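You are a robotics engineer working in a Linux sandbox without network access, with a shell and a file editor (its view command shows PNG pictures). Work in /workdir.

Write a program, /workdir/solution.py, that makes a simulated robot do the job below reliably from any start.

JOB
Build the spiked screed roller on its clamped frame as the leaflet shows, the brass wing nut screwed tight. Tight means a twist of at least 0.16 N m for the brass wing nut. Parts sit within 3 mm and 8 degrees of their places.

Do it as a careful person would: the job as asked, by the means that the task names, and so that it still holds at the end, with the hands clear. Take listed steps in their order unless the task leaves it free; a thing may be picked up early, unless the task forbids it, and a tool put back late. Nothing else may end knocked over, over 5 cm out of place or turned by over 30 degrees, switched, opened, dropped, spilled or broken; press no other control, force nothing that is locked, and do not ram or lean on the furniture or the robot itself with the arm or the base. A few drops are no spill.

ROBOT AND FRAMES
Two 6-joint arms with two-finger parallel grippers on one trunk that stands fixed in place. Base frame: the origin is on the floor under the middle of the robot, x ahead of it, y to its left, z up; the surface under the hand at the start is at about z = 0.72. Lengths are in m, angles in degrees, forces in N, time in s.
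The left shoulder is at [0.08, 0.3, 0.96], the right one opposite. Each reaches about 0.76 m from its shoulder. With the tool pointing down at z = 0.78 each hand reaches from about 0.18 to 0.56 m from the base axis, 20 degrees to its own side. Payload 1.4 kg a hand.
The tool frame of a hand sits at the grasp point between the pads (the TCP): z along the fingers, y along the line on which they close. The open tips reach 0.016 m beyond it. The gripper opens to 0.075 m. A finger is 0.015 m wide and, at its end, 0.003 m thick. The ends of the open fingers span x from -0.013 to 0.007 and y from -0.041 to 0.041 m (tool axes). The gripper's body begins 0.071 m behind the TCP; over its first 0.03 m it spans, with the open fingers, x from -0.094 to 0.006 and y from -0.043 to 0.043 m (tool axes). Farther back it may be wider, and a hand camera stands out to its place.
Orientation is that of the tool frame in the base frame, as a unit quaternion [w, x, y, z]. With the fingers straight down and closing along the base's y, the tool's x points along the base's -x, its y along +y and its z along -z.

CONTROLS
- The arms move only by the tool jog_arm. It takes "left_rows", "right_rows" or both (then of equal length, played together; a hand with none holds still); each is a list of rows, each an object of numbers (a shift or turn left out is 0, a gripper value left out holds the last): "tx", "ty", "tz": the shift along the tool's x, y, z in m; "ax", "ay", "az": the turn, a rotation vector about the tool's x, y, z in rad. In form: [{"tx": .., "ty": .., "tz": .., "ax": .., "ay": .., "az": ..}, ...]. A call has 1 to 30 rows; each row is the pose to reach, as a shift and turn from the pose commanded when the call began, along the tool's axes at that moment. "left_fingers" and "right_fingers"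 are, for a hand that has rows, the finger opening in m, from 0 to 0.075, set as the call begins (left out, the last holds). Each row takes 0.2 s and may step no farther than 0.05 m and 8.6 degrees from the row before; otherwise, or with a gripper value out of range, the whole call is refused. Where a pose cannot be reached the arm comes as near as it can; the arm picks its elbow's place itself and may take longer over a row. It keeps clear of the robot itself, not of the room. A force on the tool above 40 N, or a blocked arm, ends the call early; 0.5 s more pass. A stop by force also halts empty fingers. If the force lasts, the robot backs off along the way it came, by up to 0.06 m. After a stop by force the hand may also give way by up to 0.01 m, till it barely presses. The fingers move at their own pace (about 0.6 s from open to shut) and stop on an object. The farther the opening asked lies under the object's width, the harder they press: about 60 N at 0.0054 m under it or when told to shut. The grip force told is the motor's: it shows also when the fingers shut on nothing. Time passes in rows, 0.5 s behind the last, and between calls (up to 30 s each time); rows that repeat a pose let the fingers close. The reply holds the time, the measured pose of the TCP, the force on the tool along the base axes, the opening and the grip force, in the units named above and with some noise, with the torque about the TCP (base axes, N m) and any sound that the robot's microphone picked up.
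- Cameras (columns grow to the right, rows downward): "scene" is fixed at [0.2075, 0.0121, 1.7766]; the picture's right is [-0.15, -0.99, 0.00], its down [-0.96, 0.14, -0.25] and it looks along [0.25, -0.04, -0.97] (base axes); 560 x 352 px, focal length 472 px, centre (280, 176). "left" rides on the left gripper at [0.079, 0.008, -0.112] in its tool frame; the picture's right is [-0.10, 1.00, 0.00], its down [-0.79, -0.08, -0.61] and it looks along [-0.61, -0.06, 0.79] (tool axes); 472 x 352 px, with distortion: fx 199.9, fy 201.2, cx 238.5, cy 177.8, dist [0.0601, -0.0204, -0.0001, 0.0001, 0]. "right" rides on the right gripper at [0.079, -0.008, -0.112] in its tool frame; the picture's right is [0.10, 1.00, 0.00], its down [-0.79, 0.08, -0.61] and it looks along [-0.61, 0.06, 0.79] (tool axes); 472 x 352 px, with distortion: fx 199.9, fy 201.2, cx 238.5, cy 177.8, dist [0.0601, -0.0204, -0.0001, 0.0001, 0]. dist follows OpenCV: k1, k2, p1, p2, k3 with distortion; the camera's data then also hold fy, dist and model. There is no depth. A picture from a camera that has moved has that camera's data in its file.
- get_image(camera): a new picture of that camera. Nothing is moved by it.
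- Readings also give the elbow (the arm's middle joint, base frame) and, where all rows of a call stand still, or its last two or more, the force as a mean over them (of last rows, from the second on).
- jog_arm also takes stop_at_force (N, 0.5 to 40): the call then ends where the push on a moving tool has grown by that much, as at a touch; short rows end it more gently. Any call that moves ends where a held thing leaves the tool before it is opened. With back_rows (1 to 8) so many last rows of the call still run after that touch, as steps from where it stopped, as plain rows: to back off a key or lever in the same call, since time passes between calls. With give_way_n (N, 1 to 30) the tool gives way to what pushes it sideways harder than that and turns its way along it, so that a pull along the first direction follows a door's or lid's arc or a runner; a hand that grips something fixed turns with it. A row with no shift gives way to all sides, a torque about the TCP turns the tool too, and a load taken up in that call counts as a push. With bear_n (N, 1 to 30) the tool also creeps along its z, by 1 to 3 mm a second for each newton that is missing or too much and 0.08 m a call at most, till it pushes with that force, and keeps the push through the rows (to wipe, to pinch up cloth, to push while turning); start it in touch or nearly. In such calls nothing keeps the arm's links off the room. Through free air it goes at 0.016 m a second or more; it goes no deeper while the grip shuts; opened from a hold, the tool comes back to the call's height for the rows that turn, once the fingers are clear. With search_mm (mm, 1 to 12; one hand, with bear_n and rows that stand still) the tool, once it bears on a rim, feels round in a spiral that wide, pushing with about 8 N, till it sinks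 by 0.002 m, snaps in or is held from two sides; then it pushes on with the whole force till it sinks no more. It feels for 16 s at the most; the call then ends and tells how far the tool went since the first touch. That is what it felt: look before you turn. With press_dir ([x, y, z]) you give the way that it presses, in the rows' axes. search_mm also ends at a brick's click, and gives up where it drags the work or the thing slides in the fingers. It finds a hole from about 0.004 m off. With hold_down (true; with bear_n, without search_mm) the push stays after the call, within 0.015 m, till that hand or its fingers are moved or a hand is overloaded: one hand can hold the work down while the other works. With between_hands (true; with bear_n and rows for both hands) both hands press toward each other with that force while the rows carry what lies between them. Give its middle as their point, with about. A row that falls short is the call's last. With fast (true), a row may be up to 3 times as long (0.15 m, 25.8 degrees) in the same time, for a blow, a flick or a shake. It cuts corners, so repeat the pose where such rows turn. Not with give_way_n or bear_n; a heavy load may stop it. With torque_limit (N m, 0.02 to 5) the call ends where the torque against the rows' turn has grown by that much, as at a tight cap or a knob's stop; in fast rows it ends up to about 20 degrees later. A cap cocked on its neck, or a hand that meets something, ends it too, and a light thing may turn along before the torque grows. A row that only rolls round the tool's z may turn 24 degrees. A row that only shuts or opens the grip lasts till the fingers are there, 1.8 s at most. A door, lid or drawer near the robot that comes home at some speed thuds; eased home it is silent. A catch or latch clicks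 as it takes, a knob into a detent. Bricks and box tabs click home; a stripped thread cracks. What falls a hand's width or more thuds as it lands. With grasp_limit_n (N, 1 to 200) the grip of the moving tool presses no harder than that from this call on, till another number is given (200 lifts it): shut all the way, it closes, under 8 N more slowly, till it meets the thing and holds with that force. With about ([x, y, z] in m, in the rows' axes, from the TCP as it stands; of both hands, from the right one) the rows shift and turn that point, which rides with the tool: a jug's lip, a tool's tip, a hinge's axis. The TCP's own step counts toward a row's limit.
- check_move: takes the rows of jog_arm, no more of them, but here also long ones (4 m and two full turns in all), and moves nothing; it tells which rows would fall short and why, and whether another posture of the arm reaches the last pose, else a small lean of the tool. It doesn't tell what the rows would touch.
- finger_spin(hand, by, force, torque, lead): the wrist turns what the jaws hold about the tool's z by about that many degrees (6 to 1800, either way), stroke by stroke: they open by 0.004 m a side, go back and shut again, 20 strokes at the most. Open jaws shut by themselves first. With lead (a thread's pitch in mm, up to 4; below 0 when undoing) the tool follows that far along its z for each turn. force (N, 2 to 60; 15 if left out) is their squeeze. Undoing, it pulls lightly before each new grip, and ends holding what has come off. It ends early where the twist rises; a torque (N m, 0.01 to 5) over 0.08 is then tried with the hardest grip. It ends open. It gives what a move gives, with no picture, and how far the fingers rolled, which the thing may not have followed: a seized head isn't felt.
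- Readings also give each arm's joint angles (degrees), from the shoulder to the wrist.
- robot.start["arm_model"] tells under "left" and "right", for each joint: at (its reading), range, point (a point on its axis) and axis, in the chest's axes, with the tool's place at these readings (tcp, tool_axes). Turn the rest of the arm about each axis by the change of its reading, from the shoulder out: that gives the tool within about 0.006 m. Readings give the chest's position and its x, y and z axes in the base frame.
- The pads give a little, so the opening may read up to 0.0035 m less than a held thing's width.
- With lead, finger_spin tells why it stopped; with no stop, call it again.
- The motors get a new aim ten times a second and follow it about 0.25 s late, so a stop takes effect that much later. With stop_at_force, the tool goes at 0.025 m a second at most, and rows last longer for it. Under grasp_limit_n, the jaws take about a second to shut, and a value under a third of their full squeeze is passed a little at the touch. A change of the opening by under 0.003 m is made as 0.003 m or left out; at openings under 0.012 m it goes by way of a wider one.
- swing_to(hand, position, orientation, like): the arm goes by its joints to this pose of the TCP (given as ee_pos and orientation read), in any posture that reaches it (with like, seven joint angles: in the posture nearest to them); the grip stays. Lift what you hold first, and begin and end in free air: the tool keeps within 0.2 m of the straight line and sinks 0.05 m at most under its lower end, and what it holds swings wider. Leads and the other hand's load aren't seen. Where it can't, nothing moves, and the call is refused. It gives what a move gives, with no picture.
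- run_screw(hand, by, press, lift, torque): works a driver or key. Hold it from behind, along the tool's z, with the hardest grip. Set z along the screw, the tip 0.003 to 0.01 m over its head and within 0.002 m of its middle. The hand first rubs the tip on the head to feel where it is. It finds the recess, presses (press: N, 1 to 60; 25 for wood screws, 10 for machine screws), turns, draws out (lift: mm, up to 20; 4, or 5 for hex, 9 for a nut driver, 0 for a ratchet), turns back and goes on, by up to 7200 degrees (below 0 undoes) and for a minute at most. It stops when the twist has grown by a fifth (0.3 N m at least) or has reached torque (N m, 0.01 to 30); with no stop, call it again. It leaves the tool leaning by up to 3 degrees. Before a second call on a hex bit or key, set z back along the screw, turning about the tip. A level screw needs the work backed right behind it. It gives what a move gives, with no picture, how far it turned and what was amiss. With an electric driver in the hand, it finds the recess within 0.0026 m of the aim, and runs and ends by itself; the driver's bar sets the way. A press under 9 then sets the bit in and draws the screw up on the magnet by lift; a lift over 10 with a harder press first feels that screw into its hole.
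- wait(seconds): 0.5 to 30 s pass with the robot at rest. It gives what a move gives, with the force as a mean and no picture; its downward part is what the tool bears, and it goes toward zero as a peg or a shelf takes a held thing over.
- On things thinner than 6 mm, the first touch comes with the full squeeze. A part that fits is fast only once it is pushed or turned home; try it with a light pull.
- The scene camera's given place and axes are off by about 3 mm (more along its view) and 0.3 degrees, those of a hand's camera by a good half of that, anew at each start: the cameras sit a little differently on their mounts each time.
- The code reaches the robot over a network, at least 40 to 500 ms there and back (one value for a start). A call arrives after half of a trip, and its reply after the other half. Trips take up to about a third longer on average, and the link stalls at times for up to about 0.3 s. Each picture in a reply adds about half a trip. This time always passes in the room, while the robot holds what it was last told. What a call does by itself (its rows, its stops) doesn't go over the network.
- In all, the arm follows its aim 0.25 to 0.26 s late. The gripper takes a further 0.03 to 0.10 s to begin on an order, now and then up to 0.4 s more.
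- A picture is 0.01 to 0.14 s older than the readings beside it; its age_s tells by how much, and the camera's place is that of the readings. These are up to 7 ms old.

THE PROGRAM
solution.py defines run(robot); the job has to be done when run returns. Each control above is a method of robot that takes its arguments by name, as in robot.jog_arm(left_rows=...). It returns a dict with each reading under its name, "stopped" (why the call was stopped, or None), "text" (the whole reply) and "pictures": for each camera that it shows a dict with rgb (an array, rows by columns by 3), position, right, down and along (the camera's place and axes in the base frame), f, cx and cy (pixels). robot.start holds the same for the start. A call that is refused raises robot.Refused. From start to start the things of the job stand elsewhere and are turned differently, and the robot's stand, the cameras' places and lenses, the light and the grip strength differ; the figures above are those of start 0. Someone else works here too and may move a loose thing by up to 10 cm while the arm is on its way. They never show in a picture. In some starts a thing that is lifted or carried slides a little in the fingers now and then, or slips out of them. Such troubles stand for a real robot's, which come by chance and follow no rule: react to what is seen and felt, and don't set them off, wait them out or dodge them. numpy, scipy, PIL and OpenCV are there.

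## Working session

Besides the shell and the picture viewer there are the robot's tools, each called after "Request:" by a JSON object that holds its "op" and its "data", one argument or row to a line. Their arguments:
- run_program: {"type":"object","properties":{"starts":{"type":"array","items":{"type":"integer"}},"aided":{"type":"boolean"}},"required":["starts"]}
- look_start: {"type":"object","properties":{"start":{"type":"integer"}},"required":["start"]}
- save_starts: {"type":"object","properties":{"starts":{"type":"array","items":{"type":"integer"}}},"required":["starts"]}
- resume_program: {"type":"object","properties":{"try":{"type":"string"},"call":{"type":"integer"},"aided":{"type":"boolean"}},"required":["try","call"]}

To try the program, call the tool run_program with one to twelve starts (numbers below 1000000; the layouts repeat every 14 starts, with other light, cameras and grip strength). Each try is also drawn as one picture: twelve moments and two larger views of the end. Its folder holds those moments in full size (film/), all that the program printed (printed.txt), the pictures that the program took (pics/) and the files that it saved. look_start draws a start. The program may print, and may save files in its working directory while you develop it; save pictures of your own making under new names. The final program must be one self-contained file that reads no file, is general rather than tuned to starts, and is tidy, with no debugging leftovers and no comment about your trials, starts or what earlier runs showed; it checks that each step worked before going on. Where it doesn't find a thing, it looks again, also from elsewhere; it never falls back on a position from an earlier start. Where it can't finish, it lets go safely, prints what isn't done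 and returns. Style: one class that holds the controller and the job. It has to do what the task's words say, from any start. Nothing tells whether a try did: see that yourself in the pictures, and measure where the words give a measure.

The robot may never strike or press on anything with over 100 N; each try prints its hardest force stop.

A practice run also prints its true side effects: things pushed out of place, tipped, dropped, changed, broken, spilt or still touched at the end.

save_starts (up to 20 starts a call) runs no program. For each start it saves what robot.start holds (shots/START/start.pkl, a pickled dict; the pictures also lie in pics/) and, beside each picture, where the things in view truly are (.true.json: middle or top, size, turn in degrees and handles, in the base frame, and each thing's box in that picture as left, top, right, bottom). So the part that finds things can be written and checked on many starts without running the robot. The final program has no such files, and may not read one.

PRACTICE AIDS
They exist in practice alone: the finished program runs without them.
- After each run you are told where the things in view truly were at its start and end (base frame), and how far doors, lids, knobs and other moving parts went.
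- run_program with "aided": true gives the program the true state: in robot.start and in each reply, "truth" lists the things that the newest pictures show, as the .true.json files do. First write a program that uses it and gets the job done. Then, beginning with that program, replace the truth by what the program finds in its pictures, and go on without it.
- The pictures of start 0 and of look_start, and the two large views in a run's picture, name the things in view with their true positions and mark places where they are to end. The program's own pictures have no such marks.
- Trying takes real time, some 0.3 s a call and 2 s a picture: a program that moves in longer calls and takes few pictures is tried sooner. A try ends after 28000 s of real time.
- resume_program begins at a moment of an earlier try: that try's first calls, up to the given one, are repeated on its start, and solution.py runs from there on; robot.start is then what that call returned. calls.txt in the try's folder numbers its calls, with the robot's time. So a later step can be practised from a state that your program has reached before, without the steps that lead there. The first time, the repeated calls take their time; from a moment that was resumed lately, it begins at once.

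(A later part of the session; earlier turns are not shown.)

```bash
cd /workdir && cat runs/030_start0/dev.txt | grep -v -E "checkpoint|approach.*fit" | cut -c1-165 | head -150
```

```text
[95 94s] locate True score 0.53/0.53 moved [1.9 0.3 0. ] vs truth [-1.  -1.4  0. ] tilt 0/0
[101 101s] picked close look 0.60 [-0.  -1.7  0.4] widths [0.0378] lead [0. 0. 0.]
[105 105s] held ['0.69'] change [0.  0.7 0.5] [-0.  0.  0.] vs truth [-3.1 -0.5  0. ] tilt 0/0
[108 114s] sweep disc right [ -1.4  -0.1 -15.1] yaw 31 off -1 tilt 45 axle 0.41 at -0.6
[114 122s] slid on t-0.3,3.8 t-0.3,-3.1 to 0.8304 of 0.8342 in 6 calls
[119 126s] SEATED disc [('0.44', array([ 0.5, -0.8,  0. ]))] [(0.768, 'disc')]
[123 131s] locate True score 0.60/0.60 moved [ 0.2 -1.5  0. ] vs truth [-2.7  0.6 -0. ] tilt 0/0 dyaw -2
[134 143s] picked close look 0.56 [ 0.   1.6 -0.2] widths [0.0195] lead [0.8 0.2 2.7]
[138 147s] held ['0.46'] change [ 0.   0.3 -0.2] [ 0.  -0.   0.5] vs truth [-3.   0.9 -0.1] tilt 1/1 dyaw -0
[140 155s] sweep core right [-1.2 -1.  -9.4] yaw 29 off -3 tilt 40 axle 0.46 at 0.7
[151 175s] slid on *-20 t-0.2,3.9 t-0.5,-4.6 to 0.7778 of 0.7740 in 11 calls
[156 179s] SEATED core [('0.33', array([ 1.1, -1.6, -2.4]))] [(0.768, 'disc'), (0.838, 'core')]
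[160 194s] locate True score 0.53/0.53 moved [1.5 1.4 0. ] vs truth [-2.1  1.   0. ] tilt 0/0 dyaw -0
[167 202s] picked close look 0.47 [-0.  -1.6  0.9] widths [0.0566] lead [0.1 0.3 1. ]
[171 206s] held ['0.49'] change [ 0.  -0.1  0.9] [-0.   0.  -1.2] vs truth [-2.7 -2.  -0.7] tilt 0/2 dyaw -2
[174 215s] sweep ring right [ -1.9  -0.3 -10.1] yaw 28 off -4 tilt 45 axle 0.49 at -1.9
[180 228s] slid on *-19 t-0.7,4.4 t-0.6,-2.9 to 0.8347 of 0.8349 in 6 calls
[185 232s] SEATED ring [] [(0.782, 'ring'), (0.838, 'core')]
[188 244s] locate True score 0.54/0.54 moved [1.8 0.2 0. ] vs truth [-1.5 -2.5  0. ] tilt 0/0 dyaw 0
[196 254s] picked close look 0.49 [-0.   0.5  0. ] widths [0.0563] lead [-0.4 -1.5 -2.5]
[201 259s] held ['0.47'] change [ 0.  -0.1  0.4] [-0.  -0.  -0.2] vs truth [-2.7 -0.8  0.4] tilt 0/0 dyaw 1
[205 269s] sweep ring right [ -2.6  -1.2 -11.1] yaw 36 off 4 tilt 45 axle 0.48 at -1.0
[210 276s] slid on t-0.8,3.8 t-1.1,-4.1 to 0.8352 of 0.8353 in 5 calls
[215 280s] SEATED ring [] [(0.798, 'ring'), (0.838, 'core')]
[218 291s] locate True score 0.50/0.50 moved [ 1.3 -0.7  0. ] vs truth [-1.1  1.   0. ] tilt 0/0 dyaw -0
[225 299s] picked close look 0.46 [-0.   0.8  0.6] widths [0.0566] lead [-0.3 -0.8 -0.4]
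[229 303s] held ['0.48'] change [-0.   0.3  1.5] [ 0.  -0.   0.1] vs truth [-3.7 -0.4 -0.1] tilt 0/0 dyaw -0
[229 303s] CORE YAW changed by 9 9.879211833798252
[233 314s] sweep ring right [ -2.    0.8 -13.2] yaw 35 off 3 tilt 45 axle 0.56 at -0.4
[238 320s] slid on t-0.6,3.7 t-1.1,-4.1 to 0.8324 of 0.8361 in 5 calls
[243 324s] SEATED ring [] [(0.814, 'ring'), (0.838, 'core')]
[246 334s] locate True score 0.55/0.55 moved [1.2 0.2 0. ] vs truth [-3.  -2.3  0. ] tilt 0/0 dyaw 0
[253 342s] picked close look 0.50 [ 0.   0.  -0.4] widths [0.056] lead [ 1.  -0.3 -3. ]
[257 346s] held ['0.51'] change [ 0.   0.1 -0.8] [-0.  -0.  -0.1] vs truth [-3.8 -0.8 -0.3] tilt 0/1 dyaw -0
[257 346s] CORE YAW changed by -12 -11.551703317699321
[259 355s] sweep ring right [-0.1 -1.4 -4.7] yaw 20 off -12 tilt 45 axle 0.41 at -0.7
[267 374s] slid on *-5 *-16 t-1.1,3.6 t-0.6,-4.3 to 0.8354 of 0.8341 in 8 calls
[272 379s] SEATED ring [] [(0.83, 'ring'), (0.838, 'core')]
[275 386s] locate True score 0.51/0.51 moved [0.5 2.4 0. ] vs truth [-3.7  0.7  0. ] tilt 0/0 dyaw -1
[285 397s] picked close look 0.51 [ 0.  -2.3  0. ] widths [0.0566] lead [-0.4 -1.9 -3.1]
[290 402s] held ['0.44'] change [-0.  -0.1  0.7] [0.  0.  0.1] vs truth [-4.2  0.5 -0.3] tilt 0/1 dyaw -0
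[294 413s] sweep ring right [ -3.1  -1.  -15.1] yaw 27 off -5 tilt 45 axle 0.58 at 0.4
[299 419s] slid on t-1.4,2.5 t-1.5,-5.1 to 0.8385 of 0.8380 in 5 calls
[304 423s] SEATED ring [] [(0.838, 'core'), (0.846, 'ring')]
[307 429s] locate True score 0.48/0.48 moved [0.2 1.7 0. ] vs truth [-3.7 -0.5  0. ] tilt 0/0 dyaw 1
[313 436s] MISSED close look 0.04 [-0.   0.9  2.8] widths [0.0707] lead [0. 0. 0.]
[316 438s] locate False score 0.03/0.46 moved [-10.6  49.5   0. ] vs truth [-1.2 -0.2  0. ] tilt 0/0 dyaw 0
[319 443s] locate True score 0.45/0.45 moved [-0.2  0.   0. ] vs truth [-1.1  0.8  0. ] tilt 0/0 dyaw -1
[326 451s] picked close look 0.42 [0.  2.2 0. ] widths [0.0566] lead [-0.5 -1.1 -1.5]
[331 456s] held ['0.46'] change [0.  0.2 1.6] [0.  0.  0.4] vs truth [-4.  -1.3  0.5] tilt 0/1 dyaw -0
[334 466s] sweep ring right [ -2.3  -0.3 -12.7] yaw 31 off -1 tilt 40 axle 0.39 at -1.7
[339 472s] slid on t-1.1,5.0 t-1.5,-2.7 to 0.8543 of 0.8540 in 5 calls
[344 476s] SEATED ring [] [(0.846, 'ring'), (0.862, 'ring')]
[350 488s] locate True score 0.48/0.48 moved [1.3 0.1 0. ] vs truth [-2.8 -4.1  0. ] tilt 0/0 dyaw -0
[359 498s] picked close look 0.52 [-0.   1.6  1.4] widths [0.056] lead [-1.1  0.6 -3.2]
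[364 503s] held ['0.43'] change [0.  0.  2.2] [-0.  -0.   0.7] vs truth [-2.2 -5.3  0.2] tilt 0/2 dyaw 0
[367 513s] sweep ring left [ -1.7  -0.4 -16.6] yaw -41 off 1 tilt 30 axle 0.44 at -2.3
[371 518s] slid on t-1.7,5.0 t-1.0,-3.1 to 0.8704 of 0.8700 in 4 calls
[376 521s] SEATED ring [] [(0.862, 'ring'), (0.878, 'ring')]
[379 525s] locate True score 0.40/0.40 moved [1.6 0.9 0. ] vs truth [ 2.6 -4.2  0. ] tilt 0/0 dyaw -1
[386 534s] picked close look 0.36 [-0.   0.8 -1.2] widths [0.0566] lead [-2.2 -1.2 -2.4]
[389 537s] held ['0.39'] change [ 0.  -0.4 -1.4] [ 0.   0.  -0.2] vs truth [ 2.  -4.3 -0.6] tilt 0/0 dyaw -1
[393 548s] sweep ring left [  0.5  -2.2 -16.4] yaw -73 off -31 tilt 50 axle 0.29 at -1.1
[396 551s] slid on t-0.1,4.0 t3.0,-3.7 to 0.8855 of 0.8860 in 3 calls
[401 556s] SEATED ring [] [(0.877, 'ring'), (0.893, 'ring')]
[405 562s] locate True score 0.62/0.62 moved [ 0.1 -0.3  0. ] vs truth [-3.3 -1.7  0. ] tilt 0/0
[411 569s] picked close look 0.62 [ 0.  -0.5  0.4] widths [0.0387] lead [-0.1  0.3 -4.3]
[416 575s] held ['0.53'] change [ 0.   0.2 -1.6] [-0. -0.  0.] vs truth [ 0.3 -3.6 -0.9] tilt 0/1
[418 583s] sweep disc left [  0.1  -1.3 -13.9] yaw -43 off -1 tilt 45 axle 0.34 at -0.6
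[422 588s] slid on t0.8,3.3 t1.7,-4.2 to 0.9040 of 0.9020 in 4 calls
[427 592s] SEATED disc [('0.38', array([-0.7, -0.7, -0.1]))] [(0.893, 'ring'), (0.908, 'disc')]
[433 603s] locate True score 0.50/0.50 moved [1.9 0.7 0. ] vs truth [ 1.3 -2.6  0. ] tilt 0/0
[440 611s] picked close look 0.60 [ 0.  -0.6  1.3] widths [0.0163] lead [-0.6 -0.6 -1. ]
[444 615s] held ['0.67'] change [0.  0.6 1.9] [ 0.  0. -0.] vs truth [-4.3  1.   0.2] tilt 0/0
[448 625s] sweep collar right [ 0.  -1.5 -9. ] yaw 28 off -4 tilt 20 axle 0.52 at 0.7
[452 634s] slid on *-19 t-1.3,2.4 t-1.3,-4.5 to 0.9154 of 0.9140 in 4 calls
[457 638s] SEATED collar [('0.50', array([ 0.5, -0.8, -0.7]))] [(0.908, 'disc'), (0.919, 'llar')]
[460 643s] approach nut right shift yaw 35 tilt -20 cost 14.0 [ 425.2 -369.4  728. ]
[461 643s] locate True score 0.29/0.29 moved [-1.2 -0.7  0. ] vs truth [-5.3  1.1  0. ] tilt 90/90 dyaw -1
[468 652s] picked close look 0.48 [ 0.  -0.9  0.2] widths [0.0128] lead [ 1.  -1.8  1. ]
[475 662s] set down nut [ 410.1 -310.3  728. ] lying
[478 667s] approach nut right raise yaw 6 tilt -20 cost 0.8 [ 410.1 -310.3  728. ]
[479 667s] locate True score 0.46/0.46 moved [ 0.4 -1.7  0. ] vs truth [-3.1 -2.2  0. ] tilt 90/90 dyaw 4
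[488 678s] MISSED close look 0.53 [-0.  -0.1 -0.2] widths [0.0, 0.0518] lead [0. 0. 0.]
[490 680s] approach nut right raise yaw 2 tilt -20 cost 0.4 [ 410.6 -311.9  728. ]
[491 680s] locate False score 0.00/0.37 moved [-20.5  14.6  -8. ] vs truth [-2.4 -1.   0.5] tilt 0/0 dyaw -9
[495 685s] locate False score 0.45/0.50 moved [ 2.3 -0.1  0. ] vs truth [ 0.9 -2.4  0.5] tilt 0/0 dyaw -0
[498 687s] locate True score 0.45/0.46 moved [-0.2 -0.7  0. ] vs truth [ 0.4 -3.2  0.5] tilt 0/0 dyaw -1
[507 697s] picked close look 0.51 [-0.   0.5  0.6] widths [0.0147] lead [ 0.1 -1.7 -0.7]
[512 704s] held ['0.49'] change [ 0.  -0.1  1.4] [-0.  -0.   1.3] vs truth [-0.4  3.8  0.8] tilt 0/0 dyaw 1
[514 712s] sweep nut right [ 9.   3.6 -7.9] yaw 86 off 54 tilt 40 axle 0.44 at 0.6
[516 719s] screw_on False [15.7  9.9  3.3] [np.float64(957.3), np.float64(945.4), np.float64(941.5), np.float64(957.1)]
[521 725s] SLID ['0.24', '0.35'] change [ 0.2 -1.1 -0. ] [ 0.  13.1  1.1] vs truth [-1.1  1.7 -1.1] tilt 13/9 dyaw 12
Setback: the nut has slid in the fingers
[528 742s] set down nut [ 410.2 -146.1  720. ] upright
[531 744s] locate True score 0.59/0.62 moved [-0.6  0.9  0. ] vs truth [-1.4  2.9  0.5] tilt 0/0 dyaw 1
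[540 754s] picked close look 0.61 [-0.   0.4  0.7] widths [0.0147] lead [ 0.6 -0.3 -0.8]
[543 757s] held ['0.53'] change [ 0.  -0.1  0.7] [-0.  -0.   1.5] vs truth [-0.2  3.4 -0.1] tilt 0/0 dyaw 3
[547 766s] sweep nut right [ 8.7  5.  -7. ] yaw 86 off 54 tilt 35 axle 0.38 at 0.9
[549 773s] screw_on False [-10.9  12.4  -7. ] [np.float64(956.6), np.float64(947.3), np.float64(934.8), np.float64(947.7)]
[554 780s] held ['0.53'] change [-0.   0.1  0.7] [ 0.  -0.   0.5] vs truth [-2.   2.3 -0.7] tilt 0/1 dyaw 2
[558 789s] sweep nut right [-0.5  2.  -2.2] yaw 87 off 55 tilt 35 axle 0.27 at -0.6
[561 798s] screw_on True [-1.6 -1.4 -1.9] [np.float64(952.1), np.float64(951.8), np.float64(953.3), np.float64(952.9)]
[566 803s] SEATED nut [('0.55', array([ 0.8, -1.2, -0.1]))] [(0.919, 'llar'), (0.943, ' nut')]
[567 804s]   grip 0.056: before Mz -0.07 yaw 32 w 0.0282, after Mz -0.03 w 0.0563
[573 813s]   grip 0.000: before Mz 0.05 yaw -13 w 0.0563, after Mz -0.05 w 0.0141
[575 816s]   grip 0.056: before Mz 0.07 yaw -42 w 0.0141, after Mz 0.01 w 0.0557
[577 825s]   grip 0.000: before Mz -0.07 yaw -253 w 0.0557, after Mz 0.07 w 0.0147
[579 832s]   grip 0.056: before Mz 0.05 yaw -43 w 0.0141, after Mz 0.03 w 0.0560
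[582 841s]   grip 0.000: before Mz 0.00 yaw -253 w 0.0560, after Mz -0.04 w 0.0141
[584 848s]   grip 0.056: before Mz 0.07 yaw -43 w 0.0141, after Mz -0.02 w 0.0557
[587 854s]   grip 0.000: before Mz -0.01 yaw -11 w 0.0557, after Mz 0.00 w 0.0144
[589 857s]   grip 0.056: before Mz 0.10 yaw -42 w 0.0141, after Mz 0.00 w 0.0563
[592 866s]   grip 0.000: before Mz 0.03 yaw -253 w 0.0563, after Mz 0.03 w 0.0144
[594 874s]   grip 0.056: before Mz 0.02 yaw -43 w 0.0141, after Mz 0.01 w 0.0560
[596 879s]   grip 0.000: before Mz 0.00 yaw -12 w 0.0560, after Mz -0.03 w 0.0141
[598 882s]   grip 0.056: before Mz 0.09 yaw -42 w 0.0141, after Mz 0.02 w 0.0560
[600 890s]   grip 0.000: before Mz 0.00 yaw -253 w 0.0560, after Mz -0.02 w 0.0144
[602 897s]   grip 0.056: before Mz 0.04 yaw -43 w 0.0141, after Mz -0.01 w 0.0563
[606 903s]   grip 0.000: before Mz -0.02 yaw -13 w 0.0563, after Mz -0.08 w 0.0138
[608 907s]   grip 0.056: before Mz 0.07 yaw -42 w 0.0138, after Mz 0.00 w 0.0557
[611 916s]   grip 0.000: before Mz 0.02 yaw -253 w 0.0557, after Mz -0.06 w 0.0144
[613 922s]   grip 0.056: before Mz 0.04 yaw -43 w 0.0141, after Mz 0.02 w 0.0557
[616 928s]   grip 0.000: before Mz -0.07 yaw -12 w 0.0557, after Mz 0.00 w 0.0141
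[618 932s]   grip 0.056: before Mz 0.04 yaw -42 w 0.0138, after Mz -0.01 w 0.0557
[620 940s]   grip 0.000: before Mz -0.03 yaw -253 w 0.0557, after Mz -0.04 w 0.0144
[622 947s]   grip 0.056: before Mz 0.03 yaw -43 w 0.0141, after Mz 0.00 w 0.0563
[625 953s]   grip 0.000: before Mz -0.07 yaw -13 w 0.0563, after Mz -0.04 w 0.0138
[627 956s]   grip 0.056: before Mz 0.05 yaw -43 w 0.0138, after Mz -0.02 w 0.0563
[631 966s]   grip 0.000: before Mz 0.03 yaw -253 w 0.0563, after Mz 0.00 w 0.0144
[633 974s]   grip 0.056: before Mz 0.03 yaw -43 w 0.0141, after Mz 0.00 w 0.0557
[635 979s]   grip 0.000: before Mz -0.04 yaw -13 w 0.0557, after Mz -0.02 w 0.0141
[637 982s]   grip 0.056: before Mz 0.08 yaw -43 w 0.0141, after Mz 0.02 w 0.0557
[640 991s]   grip 0.000: before Mz -0.02 yaw -253 w 0.0557, after Mz 0.00 w 0.0144
[642 998s]   grip 0.056: before Mz 0.04 yaw -43 w 0.0141, after Mz -0.01 w 0.0557
[644 1003s]   grip 0.000: before Mz -0.03 yaw -13 w 0.0557, after Mz 0.00 w 0.0138
[646 1006s]   grip 0.056: before Mz 0.02 yaw -42 w 0.0138, after Mz 0.04 w 0.0560
[648 1014s]   grip 0.000: before Mz -0.03 yaw -253 w 0.0560, after Mz -0.03 w 0.0144
[650 1022s]   grip 0.056: before Mz 0.05 yaw -42 w 0.0141, after Mz 0.02 w 0.0563
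[653 1027s]   grip 0.000: before Mz -0.03 yaw -12 w 0.0563, after Mz -0.02 w 0.0141
[655 1030s]   grip 0.056: before Mz 0.10 yaw -42 w 0.0141, after Mz -0.01 w 0.0557
[657 1039s]   grip 0.000: before Mz -0.04 yaw -253 w 0.0557, after Mz -0.02 w 0.0144
[659 1046s]   grip 0.056: before Mz 0.04 yaw -43 w 0.0141, after Mz -0.01 w 0.0557
[661 1051s]   grip 0.000: before Mz -0.06 yaw -13 w 0.0557, after Mz -0.03 w 0.0138
[663 1054s]   grip 0.056: before Mz 0.05 yaw -42 w 0.0138, after Mz 0.05 w 0.0557
[666 1064s]   grip 0.000: before Mz 0.00 yaw -253 w 0.0557, after Mz -0.05 w 0.0144
[668 1070s]   grip 0.056: before Mz 0.08 yaw -43 w 0.0141, after Mz -0.03 w 0.0563
[670 1075s]   grip 0.000: before Mz -0.03 yaw -12 w 0.0563, after Mz 0.00 w 0.0144
[672 1078s]   grip 0.056: before Mz 0.06 yaw -43 w 0.0144, after Mz -0.01 w 0.0566
[675 1088s]   grip 0.000: before Mz -0.01 yaw -253 w 0.0566, after Mz 0.00 w 0.0141
```

```bash
cd /workdir; ls -la src dev; wc -l src/*.py; tail -60 runs/030_start0/dev.txt
```

```text
dev:
total 136
drwxr-xr-x  3 agent agent 4096 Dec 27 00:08 .
drwxr-xr-x 10 agent agent 4096 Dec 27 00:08 ..
drwxr-xr-x  2 agent agent 4096 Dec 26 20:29 __pycache__
-rw-r--r--  1 agent agent 3284 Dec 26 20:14 cal.pkl
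-rw-r--r--  1 agent agent 1267 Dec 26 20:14 cal0.py
-rw-r--r--  1 agent agent 2974 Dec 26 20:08 cal1.py
-rw-r--r--  1 agent agent 2876 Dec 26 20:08 cal2.py
-rw-r--r--  1 agent agent 1163 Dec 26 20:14 cal3.py
-rw-r--r--  1 agent agent 1224 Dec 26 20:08 cam.py
-rw-r--r--  1 agent agent 2111 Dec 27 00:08 data.py
-rw-r--r--  1 agent agent 3307 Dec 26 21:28 design.py
-rw-r--r--  1 agent agent 3639 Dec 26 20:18 dl.py
-rw-r--r--  1 agent agent 7688 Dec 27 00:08 hook.py
-rw-r--r--  1 agent agent 2395 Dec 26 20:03 kin.py
-rwxr-xr-x  1 agent agent  324 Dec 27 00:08 mk.sh
-rw-r--r--  1 agent agent  781 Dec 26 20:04 mont.py
-rw-r--r--  1 agent agent 2477 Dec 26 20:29 phys.py
-rw-r--r--  1 agent agent 1928 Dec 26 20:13 ringfit.py
-rw-r--r--  1 agent agent 2896 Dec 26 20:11 sil.py
-rw-r--r--  1 agent agent  998 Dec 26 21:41 t_cal.py
-rw-r--r--  1 agent agent 1208 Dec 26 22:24 t_cue.py
-rw-r--r--  1 agent agent  897 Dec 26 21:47 t_find.py
-rw-r--r--  1 agent agent 1149 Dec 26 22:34 t_hard.py
-rw-r--r--  1 agent agent  897 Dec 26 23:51 t_held.py
-rw-r--r--  1 agent agent  489 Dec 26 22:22 t_nut.py
-rw-r--r--  1 agent agent  605 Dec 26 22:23 t_nut2.py
-rw-r--r--  1 agent agent 1841 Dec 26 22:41 t_plan.py
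-rw-r--r--  1 agent agent  800 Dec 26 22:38 t_range.py
-rw-r--r--  1 agent agent  507 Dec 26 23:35 t_stiff.py
-rw-r--r--  1 agent agent  622 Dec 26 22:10 t_stock.py
-rw-r--r--  1 agent agent  337 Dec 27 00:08 tail1.py
-rw-r--r--  1 agent agent  210 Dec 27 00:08 tail2.py
-rw-r--r--  1 agent agent  821 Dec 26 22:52 v_log.py

src:
total 100
drwxr-xr-x  2 agent agent  4096 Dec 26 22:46 .
drwxr-xr-x 10 agent agent  4096 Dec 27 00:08 ..
-rw-r--r--  1 agent agent  9099 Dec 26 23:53 a_base.py
-rw-r--r--  1 agent agent 10329 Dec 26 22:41 b_shapes.py
-rw-r--r--  1 agent agent 11253 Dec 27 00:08 b_spots.py
-rw-r--r--  1 agent agent  7415 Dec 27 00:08 b_ways.py
-rw-r--r--  1 agent agent 12607 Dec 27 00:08 c_control.py
-rw-r--r--  1 agent agent 10923 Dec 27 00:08 d_plan.py
-rw-r--r--  1 agent agent 18464 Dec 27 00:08 e_job.py
  227 src/a_base.py
  204 src/b_shapes.py
  221 src/b_spots.py
  157 src/b_ways.py
  252 src/c_control.py
  168 src/d_plan.py
  348 src/e_job.py
 1577 total
[618 932s]   grip 0.056: before Mz 0.04 yaw -42 w 0.0138, after Mz -0.01 w 0.0557
[620 940s]   grip 0.000: before Mz -0.03 yaw -253 w 0.0557, after Mz -0.04 w 0.0144
[622 947s]   grip 0.056: before Mz 0.03 yaw -43 w 0.0141, after Mz 0.00 w 0.0563
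[625 953s]   grip 0.000: before Mz -0.07 yaw -13 w 0.0563, after Mz -0.04 w 0.0138
[627 956s]   grip 0.056: before Mz 0.05 yaw -43 w 0.0138, after Mz -0.02 w 0.0563
[631 966s]   grip 0.000: before Mz 0.03 yaw -253 w 0.0563, after Mz 0.00 w 0.0144
[633 974s]   grip 0.056: before Mz 0.03 yaw -43 w 0.0141, after Mz 0.00 w 0.0557
[635 979s]   grip 0.000: before Mz -0.04 yaw -13 w 0.0557, after Mz -0.02 w 0.0141
[637 982s]   grip 0.056: before Mz 0.08 yaw -43 w 0.0141, after Mz 0.02 w 0.0557
[640 991s]   grip 0.000: before Mz -0.02 yaw -253 w 0.0557, after Mz 0.00 w 0.0144
[642 998s]   grip 0.056: before Mz 0.04 yaw -43 w 0.0141, after Mz -0.01 w 0.0557
[644 1003s]   grip 0.000: before Mz -0.03 yaw -13 w 0.0557, after Mz 0.00 w 0.0138
[646 1006s]   grip 0.056: before Mz 0.02 yaw -42 w 0.0138, after Mz 0.04 w 0.0560
[648 1014s]   grip 0.000: before Mz -0.03 yaw -253 w 0.0560, after Mz -0.03 w 0.0144
[650 1022s]   grip 0.056: before Mz 0.05 yaw -42 w 0.0141, after Mz 0.02 w 0.0563
[653 1027s]   grip 0.000: before Mz -0.03 yaw -12 w 0.0563, after Mz -0.02 w 0.0141
[655 1030s]   grip 0.056: before Mz 0.10 yaw -42 w 0.0141, after Mz -0.01 w 0.0557
[657 1039s]   grip 0.000: before Mz -0.04 yaw -253 w 0.0557, after Mz -0.02 w 0.0144
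[659 1046s]   grip 0.056: before Mz 0.04 yaw -43 w 0.0141, after Mz -0.01 w 0.0557
[661 1051s]   grip 0.000: before Mz -0.06 yaw -13 w 0.0557, after Mz -0.03 w 0.0138
[663 1054s]   grip 0.056: before Mz 0.05 yaw -42 w 0.0138, after Mz 0.05 w 0.0557
[666 1064s]   grip 0.000: before Mz 0.00 yaw -253 w 0.0557, after Mz -0.05 w 0.0144
[668 1070s]   grip 0.056: before Mz 0.08 yaw -43 w 0.0141, after Mz -0.03 w 0.0563
[670 1075s]   grip 0.000: before Mz -0.03 yaw -12 w 0.0563, after Mz 0.00 w 0.0144
[672 1078s]   grip 0.056: before Mz 0.06 yaw -43 w 0.0144, after Mz -0.01 w 0.0566
[675 1088s]   grip 0.000: before Mz -0.01 yaw -253 w 0.0566, after Mz 0.00 w 0.0141
  STOP 676 jog_arm stopped in row 10 (right hand): the torque grew by the amount asked; the commanded pose is now the measured one
[677 1092s]   grip 0.056: before Mz 0.21 yaw 61 w 0.0144, after Mz -0.01 w 0.0563
[680 1098s]   grip 0.000: before Mz 0.01 yaw -269 w 0.0563, after Mz 0.03 w 0.0147
  STOP 681 jog_arm stopped in row 8 (right hand): the torque grew by the amount asked; the commanded pose is now the measured one
[682 1102s]   grip 0.056: before Mz 0.26 yaw 60 w 0.0147, after Mz 0.05 w 0.0566
[684 1106s]   grip 0.000: before Mz 0.01 yaw 59 w 0.0566, after Mz 0.39 w 0.0147
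  STOP 685 jog_arm stopped in row 4 (right hand): the torque grew by the amount asked; the commanded pose is now the measured one
[686 1109s]   grip 0.056: before Mz 0.54 yaw 55 w 0.0163, after Mz 0.07 w 0.0563
[689 1113s]   grip 0.000: before Mz 0.05 yaw 54 w 0.0563, after Mz 0.43 w 0.0163
  STOP 690 jog_arm stopped in row 4 (right hand): the torque grew by the amount asked; the commanded pose is now the measured one
[691 1116s]   grip 0.056: before Mz 0.37 yaw 49 w 0.0182, after Mz 0.05 w 0.0563
[693 1120s]   grip 0.000: before Mz 0.04 yaw 48 w 0.0563, after Mz 0.36 w 0.0182
  STOP 694 jog_arm stopped in row 4 (right hand): the torque grew by the amount asked; the commanded pose is now the measured one
[695 1122s]   grip 0.056: before Mz 0.43 yaw 43 w 0.0198, after Mz 0.07 w 0.0560
[697 1126s]   grip 0.000: before Mz -0.01 yaw 42 w 0.0560, after Mz 0.37 w 0.0202
  STOP 698 jog_arm stopped in row 4 (right hand): the torque grew by the amount asked; the commanded pose is now the measured one
[699 1129s]   grip 0.056: before Mz 0.34 yaw 39 w 0.0214, after Mz 0.04 w 0.0563
[701 1132s]   grip 0.000: before Mz -0.01 yaw 38 w 0.0563, after Mz 0.33 w 0.0214
  STOP 702 jog_arm stopped in row 4 (right hand): the torque grew by the amount asked; the commanded pose is now the measured one
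[703 1135s]   grip 0.056: before Mz 0.18 yaw 34 w 0.0224, after Mz 0.00 w 0.0566
[707 1140s]   grip 0.000: before Mz 0.01 yaw 33 w 0.0566, after Mz 0.36 w 0.0227
  STOP 708 jog_arm stopped in row 10 (right hand): the held thing left the tool; the commanded pose is now the measured one
[709 1146s]   grip 0.056: before Mz 0.01 yaw -18 w 0.0000, after Mz -0.04 w 0.0560
[712 1155s]   grip 0.000: before Mz -0.01 yaw -253 w 0.0560, after Mz -0.30 w 0.0144
  STOP 713 jog_arm stopped in row 10 (right hand): the torque grew by the amount asked; the commanded pose is now the measured one
[714 1160s]   grip 0.056: before Mz 0.31 yaw 61 w 0.0144, after Mz 0.05 w 0.0557
[717 1165s]   grip 0.000: before Mz 0.01 yaw -268 w 0.0557, after Mz 0.05 w 0.0147
  STOP 718 jog_arm stopped in row 8 (right hand): the torque grew by the amount asked; the commanded pose is now the measured one
[719 1169s]   grip 0.056: before Mz 0.42 yaw 60 w 0.0144, after Mz 0.08 w 0.0560
[723 1175s]   grip 0.000: before Mz 0.04 yaw 59 w 0.0560, after Mz 0.27 w 0.0141
  STOP 724 jog_arm stopped in row 4 (right hand): the torque grew by the amount asked; the commanded pose is now the measured one
[725 1177s]   grip 0.056: before Mz 0.43 yaw 57 w 0.0147, after Mz 0.05 w 0.0557
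tight 0.39 2380.813214204788 0.19872585869863318 926.1265579008414 -3.1519597356057023
END built 13 cpu 78
```

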